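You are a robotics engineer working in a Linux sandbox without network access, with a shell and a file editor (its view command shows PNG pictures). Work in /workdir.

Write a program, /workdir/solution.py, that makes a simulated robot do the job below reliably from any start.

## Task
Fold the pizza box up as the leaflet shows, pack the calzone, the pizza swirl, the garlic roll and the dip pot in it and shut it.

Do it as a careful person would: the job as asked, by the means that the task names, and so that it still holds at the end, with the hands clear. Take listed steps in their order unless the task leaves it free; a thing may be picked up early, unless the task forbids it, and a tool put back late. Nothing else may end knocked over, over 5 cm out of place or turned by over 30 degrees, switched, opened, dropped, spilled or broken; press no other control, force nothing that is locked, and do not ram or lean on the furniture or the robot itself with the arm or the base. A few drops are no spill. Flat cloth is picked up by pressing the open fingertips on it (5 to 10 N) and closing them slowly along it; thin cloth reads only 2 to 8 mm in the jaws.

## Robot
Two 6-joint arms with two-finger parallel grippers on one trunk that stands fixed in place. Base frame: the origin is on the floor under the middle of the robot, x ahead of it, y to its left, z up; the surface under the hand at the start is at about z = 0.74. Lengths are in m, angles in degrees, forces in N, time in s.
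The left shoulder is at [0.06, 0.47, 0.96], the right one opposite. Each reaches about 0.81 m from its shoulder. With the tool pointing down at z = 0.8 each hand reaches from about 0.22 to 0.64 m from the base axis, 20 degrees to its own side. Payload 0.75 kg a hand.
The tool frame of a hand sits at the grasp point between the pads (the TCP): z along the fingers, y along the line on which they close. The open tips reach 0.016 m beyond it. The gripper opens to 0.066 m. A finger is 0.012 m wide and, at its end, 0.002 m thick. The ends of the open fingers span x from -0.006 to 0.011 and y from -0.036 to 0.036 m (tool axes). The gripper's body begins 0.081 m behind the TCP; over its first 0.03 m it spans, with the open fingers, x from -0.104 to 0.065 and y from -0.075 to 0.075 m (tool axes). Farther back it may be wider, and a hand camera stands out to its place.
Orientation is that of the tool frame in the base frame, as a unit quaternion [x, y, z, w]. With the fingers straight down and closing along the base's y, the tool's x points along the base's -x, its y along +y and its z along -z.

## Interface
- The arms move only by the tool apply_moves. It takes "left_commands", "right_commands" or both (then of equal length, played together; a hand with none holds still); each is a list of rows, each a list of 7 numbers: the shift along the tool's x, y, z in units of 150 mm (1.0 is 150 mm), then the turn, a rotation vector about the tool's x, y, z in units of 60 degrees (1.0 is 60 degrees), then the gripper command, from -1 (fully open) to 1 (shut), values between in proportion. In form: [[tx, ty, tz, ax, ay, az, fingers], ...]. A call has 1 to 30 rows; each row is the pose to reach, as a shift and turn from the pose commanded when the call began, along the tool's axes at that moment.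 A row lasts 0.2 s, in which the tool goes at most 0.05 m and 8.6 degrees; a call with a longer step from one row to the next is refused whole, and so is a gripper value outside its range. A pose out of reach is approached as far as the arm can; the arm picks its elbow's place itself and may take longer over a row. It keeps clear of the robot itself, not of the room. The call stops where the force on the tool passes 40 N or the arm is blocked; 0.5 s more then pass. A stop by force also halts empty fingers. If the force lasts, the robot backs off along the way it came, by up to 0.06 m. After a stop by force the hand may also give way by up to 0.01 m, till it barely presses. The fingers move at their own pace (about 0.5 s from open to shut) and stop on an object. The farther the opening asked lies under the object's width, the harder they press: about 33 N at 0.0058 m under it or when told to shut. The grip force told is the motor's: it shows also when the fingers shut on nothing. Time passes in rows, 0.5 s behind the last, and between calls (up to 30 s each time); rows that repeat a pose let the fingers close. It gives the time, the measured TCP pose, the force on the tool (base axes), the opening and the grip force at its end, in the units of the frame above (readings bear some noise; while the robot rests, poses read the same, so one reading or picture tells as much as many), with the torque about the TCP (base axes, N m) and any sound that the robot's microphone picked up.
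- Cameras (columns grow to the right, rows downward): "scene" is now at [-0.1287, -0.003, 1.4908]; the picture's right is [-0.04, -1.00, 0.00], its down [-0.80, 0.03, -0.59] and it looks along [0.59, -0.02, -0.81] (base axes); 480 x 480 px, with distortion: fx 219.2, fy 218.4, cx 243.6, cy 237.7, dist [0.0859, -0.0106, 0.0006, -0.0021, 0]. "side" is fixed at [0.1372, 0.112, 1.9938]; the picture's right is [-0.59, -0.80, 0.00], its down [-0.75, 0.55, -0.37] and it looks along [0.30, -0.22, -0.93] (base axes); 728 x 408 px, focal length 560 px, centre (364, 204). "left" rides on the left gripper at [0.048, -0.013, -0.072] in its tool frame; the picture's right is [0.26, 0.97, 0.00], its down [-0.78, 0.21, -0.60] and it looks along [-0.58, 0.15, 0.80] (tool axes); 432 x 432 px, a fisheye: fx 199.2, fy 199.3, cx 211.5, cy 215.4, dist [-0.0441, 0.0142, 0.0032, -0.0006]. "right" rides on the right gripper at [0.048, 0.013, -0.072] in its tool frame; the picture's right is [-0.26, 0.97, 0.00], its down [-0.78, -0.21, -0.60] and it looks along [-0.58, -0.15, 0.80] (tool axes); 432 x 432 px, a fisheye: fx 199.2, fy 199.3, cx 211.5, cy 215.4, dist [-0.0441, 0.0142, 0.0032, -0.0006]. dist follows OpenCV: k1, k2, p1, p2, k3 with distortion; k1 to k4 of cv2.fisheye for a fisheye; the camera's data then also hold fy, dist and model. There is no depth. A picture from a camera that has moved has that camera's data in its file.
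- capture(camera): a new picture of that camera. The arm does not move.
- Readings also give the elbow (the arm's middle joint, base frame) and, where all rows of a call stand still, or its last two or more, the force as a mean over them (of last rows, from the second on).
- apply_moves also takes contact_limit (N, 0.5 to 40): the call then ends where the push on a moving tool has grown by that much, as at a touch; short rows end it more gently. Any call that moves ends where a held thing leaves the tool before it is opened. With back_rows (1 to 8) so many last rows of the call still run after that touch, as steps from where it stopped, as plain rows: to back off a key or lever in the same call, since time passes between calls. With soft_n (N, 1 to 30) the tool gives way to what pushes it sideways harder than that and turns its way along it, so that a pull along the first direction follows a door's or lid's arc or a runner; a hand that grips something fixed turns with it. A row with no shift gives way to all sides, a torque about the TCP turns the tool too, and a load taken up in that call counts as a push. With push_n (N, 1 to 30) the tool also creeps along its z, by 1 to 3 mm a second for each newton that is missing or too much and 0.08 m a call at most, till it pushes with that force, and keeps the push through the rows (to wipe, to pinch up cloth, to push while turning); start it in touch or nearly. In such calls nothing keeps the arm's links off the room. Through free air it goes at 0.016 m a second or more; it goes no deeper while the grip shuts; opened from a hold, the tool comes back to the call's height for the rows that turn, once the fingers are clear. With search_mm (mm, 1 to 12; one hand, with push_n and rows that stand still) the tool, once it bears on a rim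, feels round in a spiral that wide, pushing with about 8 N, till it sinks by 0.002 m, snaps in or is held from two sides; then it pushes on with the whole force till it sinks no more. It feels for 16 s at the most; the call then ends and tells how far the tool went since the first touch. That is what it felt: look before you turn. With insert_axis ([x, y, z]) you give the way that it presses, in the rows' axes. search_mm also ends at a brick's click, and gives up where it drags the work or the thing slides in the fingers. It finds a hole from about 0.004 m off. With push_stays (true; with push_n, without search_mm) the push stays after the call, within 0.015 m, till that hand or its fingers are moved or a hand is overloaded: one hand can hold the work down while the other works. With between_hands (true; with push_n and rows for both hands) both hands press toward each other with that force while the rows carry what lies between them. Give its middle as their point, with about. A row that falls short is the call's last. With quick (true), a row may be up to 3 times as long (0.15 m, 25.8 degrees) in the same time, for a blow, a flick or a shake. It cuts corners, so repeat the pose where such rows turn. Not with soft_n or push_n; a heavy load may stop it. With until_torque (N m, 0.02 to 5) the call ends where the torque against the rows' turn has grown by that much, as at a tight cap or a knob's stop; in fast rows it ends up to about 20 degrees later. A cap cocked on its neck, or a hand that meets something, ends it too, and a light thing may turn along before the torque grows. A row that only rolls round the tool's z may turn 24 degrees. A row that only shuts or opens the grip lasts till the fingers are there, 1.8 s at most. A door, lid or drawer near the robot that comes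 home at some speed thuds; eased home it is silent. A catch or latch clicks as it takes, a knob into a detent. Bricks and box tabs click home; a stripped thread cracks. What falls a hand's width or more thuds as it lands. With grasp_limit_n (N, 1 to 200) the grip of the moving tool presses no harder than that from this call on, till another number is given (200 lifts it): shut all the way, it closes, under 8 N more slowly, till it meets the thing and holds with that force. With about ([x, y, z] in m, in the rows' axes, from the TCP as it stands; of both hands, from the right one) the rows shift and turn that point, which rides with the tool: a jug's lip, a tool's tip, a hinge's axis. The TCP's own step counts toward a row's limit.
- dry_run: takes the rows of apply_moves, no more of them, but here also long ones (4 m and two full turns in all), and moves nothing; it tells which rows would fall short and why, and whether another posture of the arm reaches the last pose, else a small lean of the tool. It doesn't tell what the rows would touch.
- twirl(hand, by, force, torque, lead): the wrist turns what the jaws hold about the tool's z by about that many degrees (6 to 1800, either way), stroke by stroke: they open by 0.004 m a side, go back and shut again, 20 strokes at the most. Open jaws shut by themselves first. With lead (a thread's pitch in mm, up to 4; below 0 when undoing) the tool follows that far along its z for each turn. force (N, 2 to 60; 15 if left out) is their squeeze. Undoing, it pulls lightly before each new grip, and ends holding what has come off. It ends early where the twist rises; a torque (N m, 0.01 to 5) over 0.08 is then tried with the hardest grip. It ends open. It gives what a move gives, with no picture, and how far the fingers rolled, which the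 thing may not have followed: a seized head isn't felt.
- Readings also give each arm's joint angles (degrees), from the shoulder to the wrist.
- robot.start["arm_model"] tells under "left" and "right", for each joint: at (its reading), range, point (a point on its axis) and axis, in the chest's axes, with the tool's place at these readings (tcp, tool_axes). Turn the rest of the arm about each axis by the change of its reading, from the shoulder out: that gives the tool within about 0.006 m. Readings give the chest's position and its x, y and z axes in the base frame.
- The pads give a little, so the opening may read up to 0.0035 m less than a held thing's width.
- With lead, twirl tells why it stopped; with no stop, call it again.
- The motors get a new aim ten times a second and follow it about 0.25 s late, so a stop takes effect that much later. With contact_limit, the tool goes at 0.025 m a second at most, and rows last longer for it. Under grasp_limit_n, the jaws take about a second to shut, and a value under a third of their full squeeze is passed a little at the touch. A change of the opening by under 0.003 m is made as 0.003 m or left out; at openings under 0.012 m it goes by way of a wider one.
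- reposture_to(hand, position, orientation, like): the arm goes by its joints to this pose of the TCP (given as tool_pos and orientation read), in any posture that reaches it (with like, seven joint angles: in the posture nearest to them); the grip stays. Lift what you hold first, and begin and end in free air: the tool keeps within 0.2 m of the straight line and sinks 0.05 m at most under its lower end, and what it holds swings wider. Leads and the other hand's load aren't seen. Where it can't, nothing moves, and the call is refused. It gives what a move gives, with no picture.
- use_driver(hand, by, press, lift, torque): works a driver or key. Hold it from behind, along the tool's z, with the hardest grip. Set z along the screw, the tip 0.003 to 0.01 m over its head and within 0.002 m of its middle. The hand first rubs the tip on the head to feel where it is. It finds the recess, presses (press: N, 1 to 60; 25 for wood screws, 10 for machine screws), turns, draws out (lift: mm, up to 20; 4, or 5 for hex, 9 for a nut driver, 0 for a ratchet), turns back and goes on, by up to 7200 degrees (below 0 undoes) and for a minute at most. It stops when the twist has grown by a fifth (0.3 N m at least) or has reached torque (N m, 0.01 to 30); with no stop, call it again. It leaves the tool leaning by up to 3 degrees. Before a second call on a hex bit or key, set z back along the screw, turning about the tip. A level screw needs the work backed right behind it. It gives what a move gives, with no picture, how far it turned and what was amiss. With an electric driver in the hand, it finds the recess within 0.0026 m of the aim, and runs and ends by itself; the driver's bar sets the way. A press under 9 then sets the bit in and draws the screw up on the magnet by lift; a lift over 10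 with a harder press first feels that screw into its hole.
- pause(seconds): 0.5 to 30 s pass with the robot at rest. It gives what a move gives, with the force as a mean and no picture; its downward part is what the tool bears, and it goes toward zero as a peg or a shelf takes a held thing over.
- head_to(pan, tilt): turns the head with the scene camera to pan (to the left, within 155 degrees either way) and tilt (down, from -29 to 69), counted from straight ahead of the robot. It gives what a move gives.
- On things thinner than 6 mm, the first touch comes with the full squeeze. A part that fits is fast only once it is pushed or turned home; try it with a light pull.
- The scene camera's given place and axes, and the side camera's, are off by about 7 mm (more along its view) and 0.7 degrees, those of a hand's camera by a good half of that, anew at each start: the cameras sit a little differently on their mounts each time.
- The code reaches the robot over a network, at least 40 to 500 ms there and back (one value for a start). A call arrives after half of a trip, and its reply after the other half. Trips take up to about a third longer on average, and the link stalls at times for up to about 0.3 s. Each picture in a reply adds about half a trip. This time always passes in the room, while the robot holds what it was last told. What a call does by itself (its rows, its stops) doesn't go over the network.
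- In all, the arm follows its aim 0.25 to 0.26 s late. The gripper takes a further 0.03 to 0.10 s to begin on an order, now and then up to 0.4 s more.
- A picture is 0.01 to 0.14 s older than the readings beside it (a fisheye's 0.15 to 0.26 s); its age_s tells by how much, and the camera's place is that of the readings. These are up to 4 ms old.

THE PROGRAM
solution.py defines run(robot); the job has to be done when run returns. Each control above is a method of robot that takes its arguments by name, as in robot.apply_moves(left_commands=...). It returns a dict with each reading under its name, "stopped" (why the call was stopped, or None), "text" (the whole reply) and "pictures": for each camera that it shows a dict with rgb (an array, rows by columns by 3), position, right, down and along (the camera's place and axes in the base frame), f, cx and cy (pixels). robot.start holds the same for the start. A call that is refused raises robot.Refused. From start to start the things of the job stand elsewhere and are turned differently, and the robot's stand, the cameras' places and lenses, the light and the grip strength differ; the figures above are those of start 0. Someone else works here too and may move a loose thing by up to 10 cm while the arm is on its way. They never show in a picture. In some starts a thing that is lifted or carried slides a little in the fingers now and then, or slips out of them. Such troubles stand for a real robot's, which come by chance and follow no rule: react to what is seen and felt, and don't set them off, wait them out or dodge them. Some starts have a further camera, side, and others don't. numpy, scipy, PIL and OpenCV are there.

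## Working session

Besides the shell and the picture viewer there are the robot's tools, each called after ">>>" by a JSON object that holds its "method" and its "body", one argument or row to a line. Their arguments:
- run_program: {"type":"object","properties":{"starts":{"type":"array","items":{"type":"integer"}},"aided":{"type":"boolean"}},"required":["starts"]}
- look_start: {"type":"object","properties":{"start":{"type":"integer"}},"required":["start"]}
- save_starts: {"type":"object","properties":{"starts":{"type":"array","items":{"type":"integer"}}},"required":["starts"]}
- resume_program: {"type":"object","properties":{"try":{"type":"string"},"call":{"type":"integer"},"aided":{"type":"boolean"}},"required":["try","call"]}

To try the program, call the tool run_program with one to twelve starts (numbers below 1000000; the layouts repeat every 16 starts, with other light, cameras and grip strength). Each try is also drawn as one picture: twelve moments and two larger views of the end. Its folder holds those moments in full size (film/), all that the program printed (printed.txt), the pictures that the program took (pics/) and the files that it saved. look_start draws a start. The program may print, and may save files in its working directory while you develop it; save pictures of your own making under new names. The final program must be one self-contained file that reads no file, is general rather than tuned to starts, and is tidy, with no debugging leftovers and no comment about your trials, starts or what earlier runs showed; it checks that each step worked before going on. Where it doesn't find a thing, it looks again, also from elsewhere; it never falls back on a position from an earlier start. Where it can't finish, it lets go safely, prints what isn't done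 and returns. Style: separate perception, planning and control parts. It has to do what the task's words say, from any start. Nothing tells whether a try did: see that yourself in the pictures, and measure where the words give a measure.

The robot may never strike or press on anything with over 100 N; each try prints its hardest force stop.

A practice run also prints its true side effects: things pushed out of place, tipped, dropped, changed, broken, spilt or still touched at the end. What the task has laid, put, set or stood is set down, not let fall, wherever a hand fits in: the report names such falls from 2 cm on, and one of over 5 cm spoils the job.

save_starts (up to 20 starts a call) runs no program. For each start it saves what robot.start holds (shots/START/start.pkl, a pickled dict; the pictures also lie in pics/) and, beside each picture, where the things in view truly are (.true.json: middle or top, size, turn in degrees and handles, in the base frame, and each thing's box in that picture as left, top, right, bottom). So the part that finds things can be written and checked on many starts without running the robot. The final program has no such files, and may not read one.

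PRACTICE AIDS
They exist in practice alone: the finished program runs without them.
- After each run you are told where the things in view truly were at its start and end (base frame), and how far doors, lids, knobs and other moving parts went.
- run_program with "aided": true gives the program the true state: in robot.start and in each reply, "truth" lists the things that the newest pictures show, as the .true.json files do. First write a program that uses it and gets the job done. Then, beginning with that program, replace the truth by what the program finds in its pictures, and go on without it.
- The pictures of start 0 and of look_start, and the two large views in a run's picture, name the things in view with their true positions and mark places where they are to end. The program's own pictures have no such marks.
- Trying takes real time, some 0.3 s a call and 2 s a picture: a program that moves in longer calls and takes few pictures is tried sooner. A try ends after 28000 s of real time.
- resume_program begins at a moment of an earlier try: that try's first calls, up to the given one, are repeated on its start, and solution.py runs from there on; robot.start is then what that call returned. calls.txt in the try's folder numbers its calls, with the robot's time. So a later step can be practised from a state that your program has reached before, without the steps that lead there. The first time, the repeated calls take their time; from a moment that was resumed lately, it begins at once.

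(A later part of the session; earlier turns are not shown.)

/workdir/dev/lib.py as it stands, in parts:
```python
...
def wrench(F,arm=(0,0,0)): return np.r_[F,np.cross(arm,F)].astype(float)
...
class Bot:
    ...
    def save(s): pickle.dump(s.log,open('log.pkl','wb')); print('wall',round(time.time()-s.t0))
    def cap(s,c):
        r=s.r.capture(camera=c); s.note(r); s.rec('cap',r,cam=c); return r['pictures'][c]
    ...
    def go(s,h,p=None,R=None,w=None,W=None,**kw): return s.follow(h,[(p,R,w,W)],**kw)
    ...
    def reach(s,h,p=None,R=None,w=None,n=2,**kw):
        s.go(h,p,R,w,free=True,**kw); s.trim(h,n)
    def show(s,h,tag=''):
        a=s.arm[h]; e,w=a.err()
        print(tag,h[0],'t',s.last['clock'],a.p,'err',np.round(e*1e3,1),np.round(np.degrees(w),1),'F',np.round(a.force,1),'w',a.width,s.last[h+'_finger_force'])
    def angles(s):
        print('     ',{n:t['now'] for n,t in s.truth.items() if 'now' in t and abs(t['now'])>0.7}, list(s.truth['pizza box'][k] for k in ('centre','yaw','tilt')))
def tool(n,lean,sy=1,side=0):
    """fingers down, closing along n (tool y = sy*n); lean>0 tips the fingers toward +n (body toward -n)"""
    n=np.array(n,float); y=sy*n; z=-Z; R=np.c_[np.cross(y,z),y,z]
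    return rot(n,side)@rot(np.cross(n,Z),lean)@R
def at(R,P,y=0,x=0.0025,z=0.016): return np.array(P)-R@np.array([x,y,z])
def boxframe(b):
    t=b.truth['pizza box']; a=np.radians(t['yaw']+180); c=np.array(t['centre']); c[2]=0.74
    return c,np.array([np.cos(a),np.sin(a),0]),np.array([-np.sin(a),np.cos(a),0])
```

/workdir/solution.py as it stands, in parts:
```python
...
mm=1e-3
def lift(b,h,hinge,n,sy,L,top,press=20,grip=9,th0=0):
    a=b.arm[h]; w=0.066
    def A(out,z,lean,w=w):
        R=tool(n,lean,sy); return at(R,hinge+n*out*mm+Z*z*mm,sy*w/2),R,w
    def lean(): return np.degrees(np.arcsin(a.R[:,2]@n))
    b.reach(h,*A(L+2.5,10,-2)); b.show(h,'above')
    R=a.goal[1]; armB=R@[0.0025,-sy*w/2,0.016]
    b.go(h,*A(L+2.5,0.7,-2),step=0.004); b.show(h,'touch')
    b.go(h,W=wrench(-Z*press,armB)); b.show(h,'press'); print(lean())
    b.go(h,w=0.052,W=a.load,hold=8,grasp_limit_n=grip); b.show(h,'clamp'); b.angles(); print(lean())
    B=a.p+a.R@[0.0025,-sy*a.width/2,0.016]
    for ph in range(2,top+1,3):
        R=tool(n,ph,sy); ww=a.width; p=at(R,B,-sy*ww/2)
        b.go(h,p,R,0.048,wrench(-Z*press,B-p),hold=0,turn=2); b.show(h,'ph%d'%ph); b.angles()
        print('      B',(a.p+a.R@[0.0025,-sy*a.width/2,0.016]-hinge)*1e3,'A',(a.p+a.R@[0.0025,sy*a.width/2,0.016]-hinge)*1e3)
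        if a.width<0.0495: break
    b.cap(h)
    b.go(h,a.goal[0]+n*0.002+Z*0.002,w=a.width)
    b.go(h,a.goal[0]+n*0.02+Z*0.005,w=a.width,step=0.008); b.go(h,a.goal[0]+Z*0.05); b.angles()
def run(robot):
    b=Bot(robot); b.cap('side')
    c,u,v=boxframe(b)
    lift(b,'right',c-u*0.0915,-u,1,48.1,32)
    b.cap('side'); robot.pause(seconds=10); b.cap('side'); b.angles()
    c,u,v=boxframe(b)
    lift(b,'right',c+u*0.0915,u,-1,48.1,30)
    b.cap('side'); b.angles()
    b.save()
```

>>> {"method": "run_program", "body": {
  "starts": [2],
  "aided": true
}}

```text
start 2: the program ran to its end; ended at 64 s after 34 calls; force stops 0; side effects: none; picture: runs/011_start2/film.png
truly, at the start (base frame, m): pizza box middle [0.405, -0.221, 0.741], turned -179.0 degrees; calzone middle [0.265, 0.125, 0.762], turned -87.0 degrees; pizza box inside top [0.406, -0.222, 0.743], turned -179.0 degrees; pizza swirl middle [0.345, 0.121, 0.76], turned -53.0 degrees; garlic roll middle [0.425, 0.118, 0.762], turned -93.0 degrees; dip pot middle [0.503, 0.114, 0.762], turned -83.0 degrees; pizza box right front ear middle [0.287, -0.101, 0.741], turned to -0.0 degrees (shut 90.0, open 0.0); pizza box front wall middle [0.402, -0.1, 0.741], turned to -0.0 degrees (shut 90.0, open 0.0); pizza box wall top middle [0.402, -0.073, 0.741], turned to -0.0 degrees (shut 90.0, open 0.0); pizza box inner wall middle [0.401, -0.046, 0.741], turned to 0.0 degrees (shut 90.0, open 0.0); pizza box right side middle [0.29, -0.224, 0.741], turned to 0.0 degrees (shut 90.0, open 0.0); pizza box left front ear middle [0.518, -0.095, 0.741], turned to -0.0 degrees (shut 90.0, open 0.0); cooling board middle [0.385, 0.12, 0.745], turned -93.0 degrees; pizza box left side middle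 [0.521, -0.218, 0.741], turned to 0.0 degrees (shut 90.0, open 0.0); pizza box right back ear middle [0.293, -0.344, 0.741], turned to 0.0 degrees (shut 90.0, open 0.0); pizza box back wall middle [0.409, -0.341, 0.741], turned to -0.0 degrees (shut 90.0, open 0.0)
truly, at the end (base frame, m): pizza box middle [0.403, -0.22, 0.741], turned -178.0 degrees; calzone middle [0.265, 0.125, 0.762], turned -87.0 degrees; pizza box inside top [0.403, -0.222, 0.743], turned -178.0 degrees; pizza swirl middle [0.345, 0.121, 0.76], turned -53.0 degrees; garlic roll middle [0.425, 0.118, 0.762], turned -93.0 degrees; dip pot middle [0.503, 0.114, 0.762], turned -83.0 degrees; pizza box left side middle [0.519, -0.217, 0.742], turned to 0.1 degrees (shut 90.0, open 0.0); pizza box left front ear middle [0.515, -0.094, 0.742], turned to 0.0 degrees (shut 90.0, open 0.0); pizza box left back ear middle [0.522, -0.337, 0.742], turned to 0.2 degrees (shut 90.0, open 0.0); pizza box front wall middle [0.4, -0.099, 0.742], turned to 0.0 degrees (shut 90.0, open 0.0); pizza box back wall middle [0.407, -0.341, 0.742], turned to 0.0 degrees (shut 90.0, open 0.0); pizza box leaflet middle [0.683, -0.108, 0.873], turned -90.0 degrees; pizza box wall top middle [0.399, -0.072, 0.742], turned to -0.0 degrees (shut 90.0, open 0.0); pizza box inner wall middle [0.398, -0.045, 0.742], turned to -0.0 degrees (shut 90.0, open 0.0); pizza box right side middle [0.288, -0.223, 0.742], turned to 0.1 degrees (shut 90.0, open 0.0); pizza box left lid wing middle [0.516, -0.456, 0.742], turned to 0.0 degrees (shut 90.0, open 0.0)
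truly, parts that move: pizza box right front ear turns from 90 (shut) to 0 (open) degrees: -0 at the start, -0 to -0 on the way, 0 at the end; pizza box front wall turns from 90 (shut) to 0 (open) degrees: -0 at the start, -0 to -0 on the way, 0 at the end; pizza box wall top turns from 90 (shut) to 0 (open) degrees: -0 at the start, -0 to -0 on the way, -0 at the end; pizza box inner wall turns from 90 (shut) to 0 (open) degrees: 0 at the start, 0 to 0 on the way, -0 at the end; pizza box right side turns from 90 (shut) to 0 (open) degrees: 0 at the start, 0 to 6.2 on the way, 0.1 at the end; pizza box left front ear turns from 90 (shut) to 0 (open) degrees: -0 at the start, -0 to -0 on the way, 0 at the end; pizza box left side turns from 90 (shut) to 0 (open) degrees: 0 at the start, 0 to 13.4 on the way, 0.1 at the end; pizza box right back ear turns from 90 (shut) to 0 (open) degrees: 0 at the start, 0 to 0.1 on the way, 0.1 at the end
5.883 ]
ph5 r t 19.6 [ 0.3005 -0.2197  0.7619] err [-1.5 -0.4 -0.3] [-0.5 -0.5  0.8] F [-1.4 -3.9 16.3] w 0.0608 0.0
      {} [[0.405, -0.221, 0.741], -178.0, 0]
      B [15.7182  0.6705  3.0342] A [-44.8003   0.3881   8.8714]
ph8 r t 20.7 [ 0.3044 -0.2193  0.7625] err [-2.9 -0.8  0.5] [-0.3 -0.1  0.7] F [-0.6 -3.5 15.2] w 0.0498 0.0
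      {} [[0.402, -0.22, 0.741], -178.0, 0]
      B [13.2912  1.0314  3.1315] A [-36.0096   0.7304  10.1591]
ph11 r t 21.7 [ 0.306  -0.2195  0.7632] err [ 2.  -0.5  0.2] [-0.1 -0.3  0.3] F [-6.7 -4.3 19.5] w 0.0488 0.0
      {} [[0.402, -0.22, 0.741], -178.0, 0]
      B [13.313   0.9121  2.7286] A [-34.5398   0.2871  12.2767]
      {} [[0.402, -0.22, 0.741], -178.0, 0]
      {} [[0.402, -0.22, 0.741], -178.0, 0]
above r t 42.2 [ 0.5102 -0.2138  0.7649] err [1.3 0.1 2.2] [-0.1 -0.4  0.1] F [12.1  5.9 -5.4] w 0.0658 0.1
touch r t 43.7 [ 0.5102 -0.2136  0.7578] err [ 1.3 -0.1  0. ] [-0.2 -0.3  0.5] F [2.2 0.8 5. ] w 0.0658 0.0
press r t 44.8 [ 0.5104 -0.2132  0.7577] err [ 1.1 -0.5  0.1] [0.2 0.1 0.1] F [ 3.9  3.1 22. ] w 0.066 1.1
-1.86755602704272
clamp r t 52.1 [ 0.5097 -0.2132  0.7577] err [ 1.8 -0.5  0.1] [ 0.3  0.1 -0.1] F [ 2.6  1.8 21.4] w 0.0644 8.1
      {} [[0.402, -0.22, 0.741], -178.0, 0]
-1.949536460925224
ph2 r t 53.1 [ 0.5084 -0.2135  0.76  ] err [ 0.2  0.1 -0.1] [ 0.2 -0.1 -0. ] F [ 5.8  2.7 12.1] w 0.0641 7.0
      {'left side': 5.4} [[0.402, -0.22, 0.741], -178.0, 0]
      B [-16.4234  -0.3624   2.9314] A [47.5995  1.9076  5.1044]
ph5 r t 54.7 [ 0.5072 -0.2137  0.7617] err [ 0.3  0.3 -0.1] [-0.2  0.1 -0. ] F [ 7.6  2.4 12.1] w 0.064 7.0
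      {'left side': 9.7} [[0.402, -0.22, 0.741], -178.0, 0]
      B [-16.5863  -0.4224   2.9076] A [47.1198  1.8249  8.6063]
ph8 r t 56.3 [ 0.5061 -0.2141  0.7633] err [ 0.3  0.6 -0.2] [-0.2 -0.1  0. ] F [ 5.7  2.3 11.2] w 0.0634 7.9
      {'left side': 13.4} [[0.402, -0.22, 0.741], -178.0, 0]
      B [-16.4244  -0.725    3.0587] A [46.3296  1.3974 11.8329]
ph11 r t 57.9 [ 0.4997 -0.2142  0.7634] err [5.4 0.7 1.2] [ 0.  -0.9  0.1] F [ 0.8  0.  14.5] w 0.0501 1.2
      {} [[0.403, -0.22, 0.741], -178.0, 0]
      B [-15.5214  -0.6064   3.2708] A [33.7822  1.0038 12.0212]
ph14 r t 59.0 [ 0.4971 -0.2144  0.7645] err [ 0.3  0.6 -0.1] [-0.6 -0.5  0.7] F [ 8.2  2.7 10.3] w 0.0471 0.0
      {} [[0.403, -0.22, 0.741], -178.0, 0]
      B [-15.4287  -0.3108   3.399 ] A [30.3486  0.61   14.4444]
      {} [[0.403, -0.22, 0.741], -178.0, 0]
      {} [[0.403, -0.22, 0.741], -178.0, 0]
wall 50
```

```bash
cd /workdir; head -42 runs/011_start2/printed.txt
```

```text
above r t 7.1 [ 0.2939 -0.2223  0.7665] err [1.4 1.9 0.6] [ 0.4 -0.5  0.2] F [-1.  -0.8 -3.4] w 0.066 0.1
touch r t 8.6 [ 0.2964 -0.2203  0.7578] err [-1.1 -0.1  0. ] [-0.2  0.2  0.3] F [-1.7 -2.2  2.9] w 0.066 0.1
press r t 9.7 [ 0.2965 -0.22    0.7577] err [-1.2 -0.4  0.1] [-0.5 -0.2  0.8] F [ 1.2 -1.8 16.2] w 0.066 0.0
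-1.790288677147895
clamp r t 16.9 [ 0.297  -0.2197  0.758 ] err [-1.7 -0.7 -0.2] [-0.7 -0.3  1.1] F [ 2.8  1.5 15. ] w 0.064 7.0
      {} [[0.405, -0.221, 0.741], -179.0, 0]
-1.715119290948808
ph2 r t 18.5 [ 0.2987 -0.2195  0.7604] err [-0.7 -0.6 -0.4] [-0.6 -0.7  1.1] F [-2.6 -4.  18.8] w 0.0638 8.2
      {'right side': 6.2} [[0.405, -0.221, 0.741], -179.0, 0]
      B [16.3003  0.7182  2.9042] A [-47.43     0.7937   5.883 ]
ph5 r t 19.6 [ 0.3005 -0.2197  0.7619] err [-1.5 -0.4 -0.3] [-0.5 -0.5  0.8] F [-1.4 -3.9 16.3] w 0.0608 0.0
      {} [[0.405, -0.221, 0.741], -178.0, 0]
      B [15.7182  0.6705  3.0342] A [-44.8003   0.3881   8.8714]
ph8 r t 20.7 [ 0.3044 -0.2193  0.7625] err [-2.9 -0.8  0.5] [-0.3 -0.1  0.7] F [-0.6 -3.5 15.2] w 0.0498 0.0
      {} [[0.402, -0.22, 0.741], -178.0, 0]
      B [13.2912  1.0314  3.1315] A [-36.0096   0.7304  10.1591]
ph11 r t 21.7 [ 0.306  -0.2195  0.7632] err [ 2.  -0.5  0.2] [-0.1 -0.3  0.3] F [-6.7 -4.3 19.5] w 0.0488 0.0
      {} [[0.402, -0.22, 0.741], -178.0, 0]
      B [13.313   0.9121  2.7286] A [-34.5398   0.2871  12.2767]
      {} [[0.402, -0.22, 0.741], -178.0, 0]
      {} [[0.402, -0.22, 0.741], -178.0, 0]
above r t 42.2 [ 0.5102 -0.2138  0.7649] err [1.3 0.1 2.2] [-0.1 -0.4  0.1] F [12.1  5.9 -5.4] w 0.0658 0.1
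touch r t 43.7 [ 0.5102 -0.2136  0.7578] err [ 1.3 -0.1  0. ] [-0.2 -0.3  0.5] F [2.2 0.8 5. ] w 0.0658 0.0
press r t 44.8 [ 0.5104 -0.2132  0.7577] err [ 1.1 -0.5  0.1] [0.2 0.1 0.1] F [ 3.9  3.1 22. ] w 0.066 1.1
-1.86755602704272
clamp r t 52.1 [ 0.5097 -0.2132  0.7577] err [ 1.8 -0.5  0.1] [ 0.3  0.1 -0.1] F [ 2.6  1.8 21.4] w 0.0644 8.1
      {} [[0.402, -0.22, 0.741], -178.0, 0]
-1.949536460925224
ph2 r t 53.1 [ 0.5084 -0.2135  0.76  ] err [ 0.2  0.1 -0.1] [ 0.2 -0.1 -0. ] F [ 5.8  2.7 12.1] w 0.0641 7.0
      {'left side': 5.4} [[0.402, -0.22, 0.741], -178.0, 0]
      B [-16.4234  -0.3624   2.9314] A [47.5995  1.9076  5.1044]
ph5 r t 54.7 [ 0.5072 -0.2137  0.7617] err [ 0.3  0.3 -0.1] [-0.2  0.1 -0. ] F [ 7.6  2.4 12.1] w 0.064 7.0
      {'left side': 9.7} [[0.402, -0.22, 0.741], -178.0, 0]
      B [-16.5863  -0.4224   2.9076] A [47.1198  1.8249  8.6063]
ph8 r t 56.3 [ 0.5061 -0.2141  0.7633] err [ 0.3  0.6 -0.2] [-0.2 -0.1  0. ] F [ 5.7  2.3 11.2] w 0.0634 7.9
      {'left side': 13.4} [[0.402, -0.22, 0.741], -178.0, 0]
      B [-16.4244  -0.725    3.0587] A [46.3296  1.3974 11.8329]
ph11 r t 57.9 [ 0.4997 -0.2142  0.7634] err [5.4 0.7 1.2] [ 0.  -0.9  0.1] F [ 0.8  0.  14.5] w 0.0501 1.2
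      {} [[0.403, -0.22, 0.741], -178.0, 0]
      B [-15.5214  -0.6064   3.2708] A [33.7822  1.0038 12.0212]
ph14 r t 59.0 [ 0.4971 -0.2144  0.7645] err [ 0.3  0.6 -0.1] [-0.6 -0.5  0.7] F [ 8.2  2.7 10.3] w 0.0471 0.0
      {} [[0.403, -0.22, 0.741], -178.0, 0]
```

```bash
cd /workdir; python3 - <<'E'
s=open('solution.py').read()
s=s.replace("press=20,grip=9","press=26,grip=20")
s=s[:s.index("def run")]+'''def run(robot):
    b=Bot(robot); b.cap('side')
    c,u,v=boxframe(b)
    lift(b,'right',c-u*0.0915,-u,1,48.1,32)
    b.cap('side'); b.angles()
    c,u,v=boxframe(b)
    lift(b,'right',c+u*0.0915,u,-1,48.1,32)
    b.cap('side'); b.angles()
    c,u,v=boxframe(b)
    lift(b,'right',c+u*0.112-v*0.093,-v,-1,54,41,press=14,grip=8)
    b.cap('side'); b.angles()
    b.save()
'''
open('solution.py','w').write(s)
E
```

```text
(no output)
```

>>> {"method": "run_program", "body": {
  "starts": [2],
  "aided": true
}}

```text
start 2: the program ran to its end; ended at 77 s after 51 calls; force stops 1, the hardest at 40 N; side effects: none; picture: runs/012_start2/film.png
truly, at the start (base frame, m): pizza box middle [0.405, -0.221, 0.741], turned -179.0 degrees; calzone middle [0.265, 0.125, 0.762], turned -87.0 degrees; pizza box inside top [0.406, -0.222, 0.743], turned -179.0 degrees; pizza swirl middle [0.345, 0.121, 0.76], turned -53.0 degrees; garlic roll middle [0.425, 0.118, 0.762], turned -93.0 degrees; dip pot middle [0.503, 0.114, 0.762], turned -83.0 degrees; pizza box right front ear middle [0.287, -0.101, 0.741], turned to -0.0 degrees (shut 90.0, open 0.0); pizza box front wall middle [0.402, -0.1, 0.741], turned to -0.0 degrees (shut 90.0, open 0.0); pizza box wall top middle [0.402, -0.073, 0.741], turned to -0.0 degrees (shut 90.0, open 0.0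); pizza box inner wall middle [0.401, -0.046, 0.741], turned to 0.0 degrees (shut 90.0, open 0.0); pizza box right side middle [0.29, -0.224, 0.741], turned to 0.0 degrees (shut 90.0, open 0.0); pizza box left front ear middle [0.518, -0.095, 0.741], turned to -0.0 degrees (shut 90.0, open 0.0); cooling board middle [0.385, 0.12, 0.745], turned -93.0 degrees; pizza box left side middle [0.521, -0.218, 0.741], turned to 0.0 degrees (shut 90.0, open 0.0); pizza box right back ear middle [0.293, -0.344, 0.741], turned to 0.0 degrees (shut 90.0, open 0.0); pizza box back wall middle [0.409, -0.341, 0.741], turned to -0.0 degrees (shut 90.0, open 0.0)
truly, at the end (base frame, m): pizza box middle [0.392, -0.225, 0.741], turned 180.0 degrees; calzone middle [0.265, 0.125, 0.762], turned -87.0 degrees; pizza box inside top [0.392, -0.227, 0.743], turned 180.0 degrees; pizza swirl middle [0.345, 0.121, 0.76], turned -53.0 degrees; garlic roll middle [0.425, 0.118, 0.762], turned -93.0 degrees; dip pot middle [0.503, 0.114, 0.762], turned -83.0 degrees; pizza box left back ear middle [0.507, -0.345, 0.743], turned to 0.2 degrees (shut 90.0, open 0.0); pizza box back wall middle [0.392, -0.346, 0.742], turned to 0.1 degrees (shut 90.0, open 0.0); pizza box left lid wing middle [0.497, -0.465, 0.742], turned to 0.1 degrees (shut 90.0, open 0.0); pizza box left side middle [0.507, -0.225, 0.743], turned to 3.4 degrees (shut 90.0, open 0.0); pizza box lid middle [0.391, -0.461, 0.742], turned to -0.1 degrees (shut 90.0, open 0.0); pizza box right back ear middle [0.276, -0.345, 0.743], turned to 0.3 degrees (shut 90.0, open 0.0); pizza box left front ear middle [0.507, -0.103, 0.743], turned to 0.2 degrees (shut 90.0, open 0.0); pizza box right lid wing middle [0.286, -0.464,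 0.742], turned to 0.0 degrees (shut 90.0, open 0.0); pizza box lid flap middle [0.391, -0.572, 0.742], turned to 0.0 degrees (shut 90.0, open 0.0); pizza box right side middle [0.276, -0.225, 0.743], turned to 2.8 degrees (shut 90.0, open 0.0)
truly, parts that move: pizza box right front ear turns from 90 (shut) to 0 (open) degrees: -0 at the start, -0 to -0 on the way, -0 at the end; pizza box front wall turns from 90 (shut) to 0 (open) degrees: -0 at the start, -0 to 0.4 on the way, 0.1 at the end; pizza box wall top turns from 90 (shut) to 0 (open) degrees: -0 at the start, -0 to -0 on the way, -0 at the end; pizza box inner wall turns from 90 (shut) to 0 (open) degrees: 0 at the start, 0 to 0 on the way, -0 at the end; pizza box right side turns from 90 (shut) to 0 (open) degrees: 0 at the start, 0 to 16.5 on the way, 2.8 at the end; pizza box left front ear turns from 90 (shut) to 0 (open) degrees: -0 at the start, -0 to 0.2 on the way, 0.2 at the end; pizza box left side turns from 90 (shut) to 0 (open) degrees: 0 at the start, 0 to 19.4 on the way, 3.4 at the end; pizza box right back ear turns from 90 (shut) to 0 (open) degrees: 0 at the start, 0 to 0.3 on the way, 0.3 at the end
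'left side': 16.7} [[0.392, -0.222, 0.741], -179.0, 0]
      B [-14.7193  -5.4558   3.4109] A [33.8464 -4.6224 14.843 ]
ph17 r t 44.8 [ 0.4997 -0.2198  0.7658] err [ 0.7  4.8 -0.1] [-0.4 -1.1  1.2] F [10.6  3.9 10.6] w 0.0498 4.8
      {'right side': 2.8, 'left side': 19.4} [[0.392, -0.222, 0.741], -180.0, 0]
      B [-15.2621  -5.6149   3.564 ] A [32.622  -5.0459 17.2325]
ph20 r t 46.0 [ 0.4963 -0.2202  0.7663] err [2.9 5.1 0.4] [-0.4 -1.3  1.6] F [ 7.9  1.4 11.8] w 0.0471 0.0
      {'right side': 2.8, 'left side': 3.8} [[0.391, -0.222, 0.741], -180.0, 0]
      B [-16.2994  -5.8435   3.5723] A [28.3104 -5.6457 18.6829]
      {'right side': 2.8, 'left side': 3.8} [[0.391, -0.222, 0.741], -180.0, 0]
      {'right side': 2.8, 'left side': 3.8} [[0.391, -0.222, 0.741], -180.0, 0]
above r t 57.5 [ 0.505  -0.3406  0.7664] err [0.5 1.5 0.7] [ 0.4 -0.1 -0. ] F [ 1.9 -0.4 -4.1] w 0.066 0.1
touch r t 59.0 [ 0.5051 -0.3399  0.7596] err [ 0.4  0.8 -1.8] [ 0.2 -0.1  0.2] F [-2.8 -0.5  6.4] w 0.0659 0.0
press r t 60.1 [ 0.5056 -0.3401  0.7588] err [-0.1  1.  -1. ] [ 0.7  0.4 -0.6] F [ 0.7  1.1 14.8] w 0.066 0.0
-1.2621324802309342
clamp r t 67.4 [ 0.5058 -0.3388  0.7588] err [-0.3 -0.3 -1. ] [ 0.9  0.4 -0.9] F [ 0.8  1.2 13.8] w 0.0634 5.4
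      {'right side': 2.8, 'left back ear': 0.9} [[0.391, -0.222, 0.742], -180.0, 1]
-1.148544022589861
ph2 r t 68.4 [ 0.5057 -0.3377  0.7606] err [-0.3 -0.3 -0.1] [ 0.5 -0.  -1. ] F [-5.4 -2.7 14.3] w 0.0632 5.3
      {'right side': 2.8, 'left back ear': 5.1} [[0.391, -0.222, 0.742], -180.0, 1]
      B [-0.3617  8.1157  3.2269] A [  0.7752 -55.0129   6.0061]
ph5 r t 70.0 [ 0.5055 -0.3365  0.762 ] err [-0.1 -0.4  0.1] [ 0.6 -0.  -0.8] F [-4.  -1.8 14.4] w 0.0629 7.8
      {'right side': 2.8, 'left back ear': 8.7} [[0.391, -0.222, 0.742], -180.0, 1]
      B [-0.4284  8.1953  3.0009] A [  0.4509 -54.3966   9.1561]
ph8 r t 71.6 [ 0.5047 -0.3316  0.7625] err [ 0.7 -4.1  1.1] [-0.2 -0.  -0.2] F [-4.9  0.   9.4] w 0.0498 0.9
      {'right side': 2.8} [[0.392, -0.224, 0.742], 180.0, 0]
      B [-0.895   5.8894  3.2711] A [ -0.6963 -43.4499  10.026 ]
ph11 r t 72.7 [ 0.5044 -0.3299  0.7631] err [1.  1.7 0.8] [-0.4 -0.5  0.4] F [-8.5 -3.4 13.8] w 0.0469 0.0
      {'right side': 2.8} [[0.391, -0.225, 0.742], 180.0, 0]
      B [-1.1494  5.2398  3.099 ] A [ -1.3864 -40.8658  11.6911]
      {'right side': 2.8, 'left side': 3.4} [[0.392, -0.225, 0.741], 180.0, 0]
      {'right side': 2.8, 'left side': 3.4} [[0.392, -0.225, 0.741], 180.0, 0]
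wall 70
```

```bash
cd /workdir; cat runs/012_start2/printed.txt | cut -c1-150
```

```text
above r t 7.1 [ 0.2949 -0.2205  0.7665] err [0.4 0.1 0.6] [ 0.1 -0.1 -0.3] F [-3.9 -2.6  2.9] w 0.066 0.1
touch r t 8.6 [ 0.2969 -0.2196  0.7586] err [-1.6 -0.8 -0.8] [-0.2  0.3  0.2] F [-2.1  0.3  3.1] w 0.066 0.0
press r t 9.7 [ 0.2967 -0.2198  0.758 ] err [-1.4 -0.6 -0.2] [-0.3 -0.4  1.2] F [ 1.3 -0.5 18.7] w 0.066 0.5
-1.6265199484784192
clamp r t 16.9 [ 0.2957 -0.2195  0.7583] err [-0.4 -0.9 -0.5] [-0.4 -0.6  1.2] F [ 3.   1.2 21.2] w 0.0614 16.8
      {} [[0.405, -0.221, 0.741], -178.0, 0]
-1.3850076121729833
ph2 r t 18.5 [ 0.2961 -0.2197  0.7604] err [ 0.5 -0.3 -0.3] [-0.5 -0.4  1.2] F [-1.5 -3.4 19. ] w 0.0589 18.2
      {'right side': 5.9} [[0.405, -0.221, 0.741], -178.0, 0]
      B [11.3235  0.4557  3.1445] A [-47.5233   0.6116   5.6433]
ph5 r t 19.6 [ 0.2976 -0.2194  0.7618] err [ 1.2 -0.6 -0.3] [-0.4 -0.8  1.2] F [-4.9 -4.9 22.9] w 0.0588 17.5
      {'right side': 10.1} [[0.405, -0.221, 0.741], -178.0, 0]
      B [11.7249  0.7396  2.9143] A [-46.7783   0.8849   8.8133]
ph8 r t 20.7 [ 0.2984 -0.2192  0.763 ] err [ 1.4 -0.7 -0. ] [ 0.1 -0.5  1. ] F [-5.8 -4.  23.4] w 0.0578 14.2
      {'right side': 13.4} [[0.405, -0.221, 0.741], -178.0, 0]
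      B [11.0977  0.8713  2.8995] A [-46.0647   0.8774  11.4605]
ph11 r t 22.3 [ 0.2994 -0.219   0.7641] err [ 2.  -0.9  0.1] [-0.3 -0.3  0.7] F [-8.  -6.1 25. ] w 0.0575 16.0
      {'right side': 16.5} [[0.405, -0.221, 0.741], -178.0, 0]
      B [10.9649  1.3293  2.7758] A [-45.4242   0.9818  14.0183]
ph14 r t 23.4 [ 0.3026 -0.2191  0.7646] err [ 0.1 -0.8  0.9] [-0.1  0.  -0.1] F [-5.9 -3.5 21.6] w 0.0504 0.0
      {'right side': 2.6} [[0.404, -0.22, 0.741], -178.0, 0]
      B [9.7232 1.454  2.9846] A [-39.1766   0.4638  15.1496]
ph17 r t 24.5 [ 0.3058 -0.2192  0.7647] err [ 1.5 -0.6  1. ] [ 0.2  0.4 -0.6] F [-8.  -3.7 24.4] w 0.0456 0.1
      {'right side': 2.6} [[0.404, -0.22, 0.741], -178.0, 0]
      B [9.6318 1.2799 2.8658] A [-34.0533   0.1231  15.8902]
      {'right side': 2.6} [[0.404, -0.22, 0.741], -178.0, 0]
      {'right side': 2.6} [[0.404, -0.22, 0.741], -178.0, 0]
above r t 34.5 [ 0.5145 -0.2135  0.7664] err [-1.  -0.2  0.7] [-0.1  0.1  0.1] F [13.1  6.6 -4.7] w 0.066 0.1
touch r t 36.0 [ 0.5118 -0.2146  0.758 ] err [ 1.7  0.9 -0.2] [ 0.3 -0.6  0.5] F [0.1 0.2 6.4] w 0.0657 0.1
press r t 37.1 [ 0.5128 -0.2146  0.7575] err [0.7 0.9 0.3] [ 0.7 -0.   0. ] F [ 1.   1.4 25.3] w 0.066 0.1
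-2.0381892641003776
STOP stopped in row 1 (right hand): the force on the tool passed its limit at 40 N (the readings are from after the stop); the commanded pose is now t
clamp r t 38.0 [ 0.5133 -0.2143  0.7581] err [0. 0. 0.] [0. 0. 0.] F [ 1.   1.1 27. ] w 0.0632 0.8
      {'right side': 2.7, 'left side': 0.8} [[0.402, -0.22, 0.741], -178.0, 0]
-1.7955065744526506
ph2 r t 39.2 [ 0.5125 -0.2148  0.76  ] err [-0.2  0.2  0.2] [ 0.4  0.5 -0.2] F [ 8.9  6.  11.9] w 0.0508 7.2
      {'right side': 2.7, 'left side': 5.5} [[0.4, -0.221, 0.741], -178.0, 0]
      B [-7.5026 -1.565   2.9254] A [43.2115  0.3827  5.1457]
ph5 r t 40.3 [ 0.5074 -0.2176  0.7615] err [-2.3  2.7 -0.2] [-0.1  0.5  0. ] F [11.7  5.6 11.6] w 0.0503 6.0
      {'right side': 2.7, 'left side': 8.6} [[0.395, -0.223, 0.741], -178.0, 0]
      B [-11.442   -4.0698   3.1538] A [38.5963 -2.3712  7.9884]
ph8 r t 41.5 [ 0.5054 -0.2181  0.7625] err [-1.5  3.2 -0. ] [ 0.2 -0.3  0.3] F [11.4  4.4 12.1] w 0.0502 4.8
      {'right side': 2.7, 'left side': 11.0} [[0.394, -0.223, 0.741], -179.0, 0]
      B [-12.6882  -4.5288   3.2896] A [37.0367 -3.0369 10.0163]
ph11 r t 42.6 [ 0.503  -0.219   0.7635] err [-0.2  4.1  0.1] [-0.3 -0.7  0.7] F [10.6  4.9 10.9] w 0.0501 5.3
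      {'right side': 2.7, 'left side': 13.6} [[0.393, -0.223, 0.741], -179.0, 0]
      B [-14.1643  -5.0961   3.2622] A [35.1144 -3.9986 12.23  ]
ph14 r t 43.7 [ 0.5013 -0.2194  0.7647] err [0.4 4.4 0. ] [ 0.1 -0.8  1. ] F [11.5  4.4 11.9] w 0.0499 4.3
      {'right side': 2.8, 'left side': 16.7} [[0.392, -0.222, 0.741], -179.0, 0]
      B [-14.7193  -5.4558   3.4109] A [33.8464 -4.6224 14.843 ]
ph17 r t 44.8 [ 0.4997 -0.2198  0.7658] err [ 0.7  4.8 -0.1] [-0.4 -1.1  1.2] F [10.6  3.9 10.6] w 0.0498 4.8
      {'right side': 2.8, 'left side': 19.4} [[0.392, -0.222, 0.741], -180.0, 0]
      B [-15.2621  -5.6149   3.564 ] A [32.622  -5.0459 17.2325]
ph20 r t 46.0 [ 0.4963 -0.2202  0.7663] err [2.9 5.1 0.4] [-0.4 -1.3  1.6] F [ 7.9  1.4 11.8] w 0.0471 0.0
      {'right side': 2.8, 'left side': 3.8} [[0.391, -0.222, 0.741], -180.0, 0]
      B [-16.2994  -5.8435   3.5723] A [28.3104 -5.6457 18.6829]
      {'right side': 2.8, 'left side': 3.8} [[0.391, -0.222, 0.741], -180.0, 0]
      {'right side': 2.8, 'left side': 3.8} [[0.391, -0.222, 0.741], -180.0, 0]
above r t 57.5 [ 0.505  -0.3406  0.7664] err [0.5 1.5 0.7] [ 0.4 -0.1 -0. ] F [ 1.9 -0.4 -4.1] w 0.066 0.1
touch r t 59.0 [ 0.5051 -0.3399  0.7596] err [ 0.4  0.8 -1.8] [ 0.2 -0.1  0.2] F [-2.8 -0.5  6.4] w 0.0659 0.0
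press r t 60.1 [ 0.5056 -0.3401  0.7588] err [-0.1  1.  -1. ] [ 0.7  0.4 -0.6] F [ 0.7  1.1 14.8] w 0.066 0.0
-1.2621324802309342
clamp r t 67.4 [ 0.5058 -0.3388  0.7588] err [-0.3 -0.3 -1. ] [ 0.9  0.4 -0.9] F [ 0.8  1.2 13.8] w 0.0634 5.4
      {'right side': 2.8, 'left back ear': 0.9} [[0.391, -0.222, 0.742], -180.0, 1]
-1.148544022589861
ph2 r t 68.4 [ 0.5057 -0.3377  0.7606] err [-0.3 -0.3 -0.1] [ 0.5 -0.  -1. ] F [-5.4 -2.7 14.3] w 0.0632 5.3
      {'right side': 2.8, 'left back ear': 5.1} [[0.391, -0.222, 0.742], -180.0, 1]
      B [-0.3617  8.1157  3.2269] A [  0.7752 -55.0129   6.0061]
ph5 r t 70.0 [ 0.5055 -0.3365  0.762 ] err [-0.1 -0.4  0.1] [ 0.6 -0.  -0.8] F [-4.  -1.8 14.4] w 0.0629 7.8
      {'right side': 2.8, 'left back ear': 8.7} [[0.391, -0.222, 0.742], -180.0, 1]
      B [-0.4284  8.1953  3.0009] A [  0.4509 -54.3966   9.1561]
ph8 r t 71.6 [ 0.5047 -0.3316  0.7625] err [ 0.7 -4.1  1.1] [-0.2 -0.  -0.2] F [-4.9  0.   9.4] w 0.0498 0.9
      {'right side': 2.8} [[0.392, -0.224, 0.742], 180.0, 0]
      B [-0.895   5.8894  3.2711] A [ -0.6963 -43.4499  10.026 ]
ph11 r t 72.7 [ 0.5044 -0.3299  0.7631] err [1.  1.7 0.8] [-0.4 -0.5  0.4] F [-8.5 -3.4 13.8] w 0.0469 0.0
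      {'right side': 2.8} [[0.391, -0.225, 0.742], 180.0, 0]
      B [-1.1494  5.2398  3.099 ] A [ -1.3864 -40.8658  11.6911]
      {'right side': 2.8, 'left side': 3.4} [[0.392, -0.225, 0.741], 180.0, 0]
      {'right side': 2.8, 'left side': 3.4} [[0.392, -0.225, 0.741], 180.0, 0]
wall 70
```

```bash
cd /workdir; cat > solution.py <<'E'
import sys; sys.path.insert(0,'/workdir/dev')
from lib import *
mm=1e-3
def lift(b,h,hinge,n,sy,L,phs,name,press=22,grip=14,th0=0):
    a=b.arm[h]; w=0.066
    def A(out,z,lean,w=w):
        R=tool(n,lean,sy); return at(R,hinge+n*out*mm+Z*z*mm,sy*w/2),R,w
    def lean(): return np.degrees(np.arcsin(a.R[:,2]@n))
    b.reach(h,*A(L+3,10,-2.5))
    R=a.goal[1]; armB=R@[0.0025,-sy*w/2,0.016]
    b.go(h,*A(L+3,0.2,-2.5),step=0.004); b.show(h,'touch')
    b.go(h,W=wrench(-Z*10,armB)); b.show(h,'press'); print(lean())
    b.go(h,w=0.048,W=wrench(-Z*press,armB),hold=8,grasp_limit_n=grip); b.show(h,'clamp'); b.angles(); print(lean())
    B=a.p+a.R@[0.0025,-sy*a.width/2,0.016]
    for ph in phs:
        R=tool(n,ph,sy); ww=a.width; p=at(R,B,-sy*ww/2)
        b.go(h,p,R,0.048,wrench(-Z*press,B-p),hold=0,turn=2)
        th=b.truth[name]['now']; PA=a.p+a.R@[0.0025,sy*a.width/2,0.016]-hinge-Z*0.0015; t=np.radians(th)
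        print('t %.1f ph %.1f lean %.1f th %.1f w %.1f f %.1f along %.2f normal %.2f'%(b.last['clock'],ph,lean(),th,a.width*1e3,b.last[h+'_finger_force'],1e3*(PA@n*np.cos(t)+PA[2]*np.sin(t)),1e3*(-PA@n*np.sin(t)+PA[2]*np.cos(t))),np.round(a.force,1),b.last[h+'_torque'])
        if a.width<0.0495: break
    b.go(h,a.goal[0]+n*0.002+Z*0.002,w=a.width)
    b.go(h,a.goal[0]+n*0.02+Z*0.005,w=a.width,step=0.008); b.go(h,a.goal[0]+Z*0.05); b.angles()
def run(robot):
    b=Bot(robot); b.cap('side')
    c,u,v=boxframe(b)
    lift(b,'right',c-u*0.0915,-u,1,48.1,[0,2,4,6]+[6]*8+list(np.arange(6.7,25,0.7)),'right side')
    b.cap('side'); b.angles()
    b.save()
E
```

```text
(no output)
```

>>> {"method": "run_program", "body": {
  "starts": [2],
  "aided": true
}}

```text
start 2: the program ran to its end; ended at 43 s after 40 calls; force stops 0; side effects: none; picture: runs/013_start2/film.png
truly, at the start (base frame, m): pizza box middle [0.405, -0.221, 0.741], turned -179.0 degrees; calzone middle [0.265, 0.125, 0.762], turned -87.0 degrees; pizza box inside top [0.406, -0.222, 0.743], turned -179.0 degrees; pizza swirl middle [0.345, 0.121, 0.76], turned -53.0 degrees; garlic roll middle [0.425, 0.118, 0.762], turned -93.0 degrees; dip pot middle [0.503, 0.114, 0.762], turned -83.0 degrees; pizza box right front ear middle [0.287, -0.101, 0.741], turned to -0.0 degrees (shut 90.0, open 0.0); pizza box front wall middle [0.402, -0.1, 0.741], turned to -0.0 degrees (shut 90.0, open 0.0); pizza box wall top middle [0.402, -0.073, 0.741], turned to -0.0 degrees (shut 90.0, open 0.0); pizza box inner wall middle [0.401, -0.046, 0.741], turned to 0.0 degrees (shut 90.0, open 0.0); pizza box right side middle [0.29, -0.224, 0.741], turned to 0.0 degrees (shut 90.0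, open 0.0); pizza box left front ear middle [0.518, -0.095, 0.741], turned to -0.0 degrees (shut 90.0, open 0.0); cooling board middle [0.385, 0.12, 0.745], turned -93.0 degrees; pizza box left side middle [0.521, -0.218, 0.741], turned to 0.0 degrees (shut 90.0, open 0.0); pizza box right back ear middle [0.293, -0.344, 0.741], turned to 0.0 degrees (shut 90.0, open 0.0); pizza box back wall middle [0.409, -0.341, 0.741], turned to -0.0 degrees (shut 90.0, open 0.0)
truly, at the end (base frame, m): pizza box middle [0.402, -0.22, 0.742], turned -178.0 degrees; calzone middle [0.265, 0.125, 0.762], turned -87.0 degrees; pizza box inside top [0.402, -0.222, 0.743], turned -178.0 degrees; pizza swirl middle [0.345, 0.121, 0.76], turned -53.0 degrees; garlic roll middle [0.425, 0.118, 0.762], turned -93.0 degrees; dip pot middle [0.503, 0.114, 0.762], turned -83.0 degrees; pizza box right side middle [0.286, -0.224, 0.745], turned to 7.6 degrees (shut 90.0, open 0.0); pizza box right front ear middle [0.283, -0.101, 0.745], turned to -0.0 degrees (shut 90.0, open 0.0); pizza box right back ear middle [0.29, -0.344, 0.745], turned to 0.0 degrees (shut 90.0, open 0.0); pizza box front wall middle [0.398, -0.1, 0.742], turned to 0.0 degrees (shut 90.0, open 0.0); pizza box back wall middle [0.406, -0.341, 0.742], turned to -0.0 degrees (shut 90.0, open 0.0); pizza box wall top middle [0.397, -0.072, 0.742], turned to -0.0 degrees (shut 90.0, open 0.0); pizza box inner wall middle [0.396, -0.045, 0.742], turned to -0.0 degrees (shut 90.0, open 0.0); pizza box left side middle [0.517, -0.217, 0.742], turned to 0.0 degrees (shut 90.0, open 0.0); pizza box right lid wing middle [0.303, -0.463, 0.742], turned to 0.0 degrees (shut 90.0, open 0.0); pizza box left front ear middle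 [0.514, -0.094, 0.742], turned to 0.0 degrees (shut 90.0, open 0.0)
truly, parts that move: pizza box right front ear turns from 90 (shut) to 0 (open) degrees: -0 at the start, -0 to -0 on the way, -0 at the end; pizza box front wall turns from 90 (shut) to 0 (open) degrees: -0 at the start, -0 to -0 on the way, 0 at the end; pizza box wall top turns from 90 (shut) to 0 (open) degrees: -0 at the start, -0 to -0 on the way, -0 at the end; pizza box inner wall turns from 90 (shut) to 0 (open) degrees: 0 at the start, 0 to 0 on the way, -0 at the end; pizza box right side turns from 90 (shut) to 0 (open) degrees: 0 at the start, 0 to 24.3 on the way, 7.6 at the end; pizza box left front ear turns from 90 (shut) to 0 (open) degrees: -0 at the start, -0 to -0 on the way, 0 at the end; pizza box left side turns from 90 (shut) to 0 (open) degrees: 0 at the start, 0 to 0 on the way, 0 at the end; pizza box right back ear turns from 90 (shut) to 0 (open) degrees: 0 at the start, 0 to 0 on the way, 0 at the end
f 12.1 along 48.02 normal -1.60 [-3.5 -4.  18.1] [-0.1, -0.84, -0.02]
t 20.6 ph 6.0 lean 6.6 th 11.7 w 60.7 f 12.3 along 47.97 normal -1.60 [-3.1 -3.4 18.5] [-0.09, -0.83, 0.01]
t 21.4 ph 6.0 lean 6.6 th 11.8 w 60.7 f 12.3 along 47.97 normal -1.68 [-2.6 -3.4 18.8] [-0.11, -0.87, 0.0]
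t 22.3 ph 6.0 lean 6.6 th 11.8 w 60.7 f 12.3 along 47.97 normal -1.68 [-2.8 -3.2 18.5] [-0.12, -0.84, 0.0]
t 23.2 ph 6.0 lean 6.6 th 11.8 w 60.7 f 12.6 along 47.97 normal -1.68 [-2.8 -3.2 18.5] [-0.11, -0.81, -0.04]
t 24.1 ph 6.7 lean 7.2 th 12.4 w 60.6 f 12.4 along 48.08 normal -1.54 [-3.6 -3.2 17.3] [-0.14, -0.88, -0.07]
t 24.9 ph 7.4 lean 7.7 th 13.1 w 60.6 f 11.6 along 48.15 normal -1.26 [-3.3 -4.5 17.9] [-0.13, -0.85, -0.05]
t 26.3 ph 8.1 lean 8.3 th 14.0 w 60.5 f 13.9 along 48.07 normal -1.32 [-4.  -3.3 18.1] [-0.13, -0.88, -0.07]
t 27.2 ph 8.8 lean 9.0 th 14.8 w 60.3 f 13.2 along 48.11 normal -1.11 [-4.1 -3.9 18.6] [-0.08, -0.9, -0.03]
t 28.1 ph 9.5 lean 9.8 th 15.8 w 60.3 f 12.7 along 48.07 normal -1.05 [-4.1 -3.6 20. ] [-0.11, -0.85, -0.08]
t 28.9 ph 10.2 lean 10.2 th 16.3 w 60.2 f 13.1 along 48.14 normal -1.28 [-3.9 -4.  18.7] [-0.07, -0.86, -0.08]
t 29.8 ph 10.9 lean 11.2 th 17.6 w 60.1 f 12.8 along 48.13 normal -1.37 [-4.9 -3.5 18.4] [-0.18, -0.83, -0.26]
t 30.7 ph 11.6 lean 11.7 th 18.2 w 60.1 f 12.3 along 47.96 normal -1.32 [-5.9 -3.2 19.5] [-0.12, -0.79, -0.26]
t 31.5 ph 12.3 lean 12.3 th 18.7 w 59.9 f 12.6 along 47.87 normal -1.04 [-6.5 -4.6 20.6] [-0.13, -0.86, -0.25]
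t 32.4 ph 13.0 lean 13.0 th 19.6 w 59.8 f 12.5 along 47.90 normal -1.20 [-6.7 -3.5 20.4] [-0.17, -0.84, -0.27]
t 33.3 ph 13.7 lean 13.6 th 20.2 w 59.8 f 11.7 along 47.92 normal -1.01 [-4.9 -4.7 19.9] [-0.16, -0.8, -0.27]
t 34.2 ph 14.4 lean 14.4 th 21.1 w 59.5 f 13.3 along 47.65 normal -0.92 [-6.3 -4.1 19.8] [-0.1, -0.75, -0.28]
t 35.0 ph 15.1 lean 15.0 th 21.9 w 59.5 f 13.1 along 47.65 normal -0.93 [-6.4 -3.9 19.8] [-0.16, -0.76, -0.29]
t 35.9 ph 15.8 lean 15.7 th 22.8 w 59.4 f 13.4 along 47.94 normal -0.81 [-6.6 -3.2 19.4] [-0.17, -0.75, -0.24]
t 36.8 ph 16.5 lean 16.4 th 23.7 w 59.3 f 12.2 along 47.88 normal -0.77 [-7.2 -5.3 21.3] [-0.18, -0.77, -0.37]
t 37.7 ph 17.2 lean 17.0 th 24.3 w 59.2 f 12.3 along 47.68 normal -0.50 [-7.7 -4.8 22.1] [-0.06, -0.71, -0.38]
t 39.0 ph 17.9 lean 17.5 th 7.6 w 48.1 f 0.1 along 36.26 normal 11.47 [-1.3 -2.5 16.1] [0.03, -0.41, 0.0]
      {'right side': 7.6} [[0.402, -0.22, 0.742], -178.0, 0]
      {'right side': 7.6} [[0.402, -0.22, 0.742], -178.0, 0]
wall 41
```

```bash
cd /workdir; head -14 runs/013_start2/printed.txt | cut -c1-150
```

```text
touch r t 8.6 [ 0.2941 -0.2221  0.7576] err [0.5 1.7 0. ] [ 0.4 -0.1 -0.1] F [-2.2 -2.5  3.4] w 0.066 0.1
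press r t 9.7 [ 0.2943 -0.2218  0.7574] err [0.3 1.4 0.2] [ 0.2 -0.2  0.4] F [ 1.4  0.  10.6] w 0.066 0.0
-2.266731977920838
clamp r t 12.1 [ 0.2953 -0.2214  0.758 ] err [-0.7  1.  -0.4] [-0.2 -0.4  0.7] F [ 1.9 -0.6 19. ] w 0.0614 12.1
      {} [[0.404, -0.221, 0.741], -178.0, 0]
-2.1089539691059302
t 13.4 ph 0.0 lean 0.6 th 4.1 w 61.4 f 14.1 along 48.22 normal -1.32 [-2.2 -5.3 20.8] [-0.22, -0.88, 0.33]
t 14.3 ph 2.0 lean 2.5 th 6.4 w 61.2 f 13.7 along 48.25 normal -1.23 [-1.5 -4.6 18. ] [-0.12, -0.83, 0.34]
t 15.1 ph 4.0 lean 4.4 th 9.1 w 61.1 f 13.0 along 48.11 normal -1.32 [-2.  -4.9 18.7] [-0.14, -0.83, 0.16]
t 16.2 ph 6.0 lean 6.4 th 11.5 w 60.8 f 12.4 along 48.05 normal -1.63 [-3.9 -3.6 17.6] [-0.13, -0.85, -0.05]
t 17.1 ph 6.0 lean 6.5 th 11.7 w 60.8 f 12.5 along 47.99 normal -1.65 [-3.6 -3.9 18.6] [-0.06, -0.84, -0.01]
t 17.9 ph 6.0 lean 6.6 th 11.7 w 60.8 f 12.5 along 48.02 normal -1.60 [-3.5 -4.  18.5] [-0.07, -0.88, -0.06]
t 18.8 ph 6.0 lean 6.6 th 11.7 w 60.8 f 12.3 along 48.02 normal -1.60 [-3.4 -4.  18.6] [-0.08, -0.86, -0.03]
t 19.7 ph 6.0 lean 6.6 th 11.7 w 60.8 f 12.1 along 48.02 normal -1.60 [-3.5 -4.  18.1] [-0.1, -0.84, -0.02]
```

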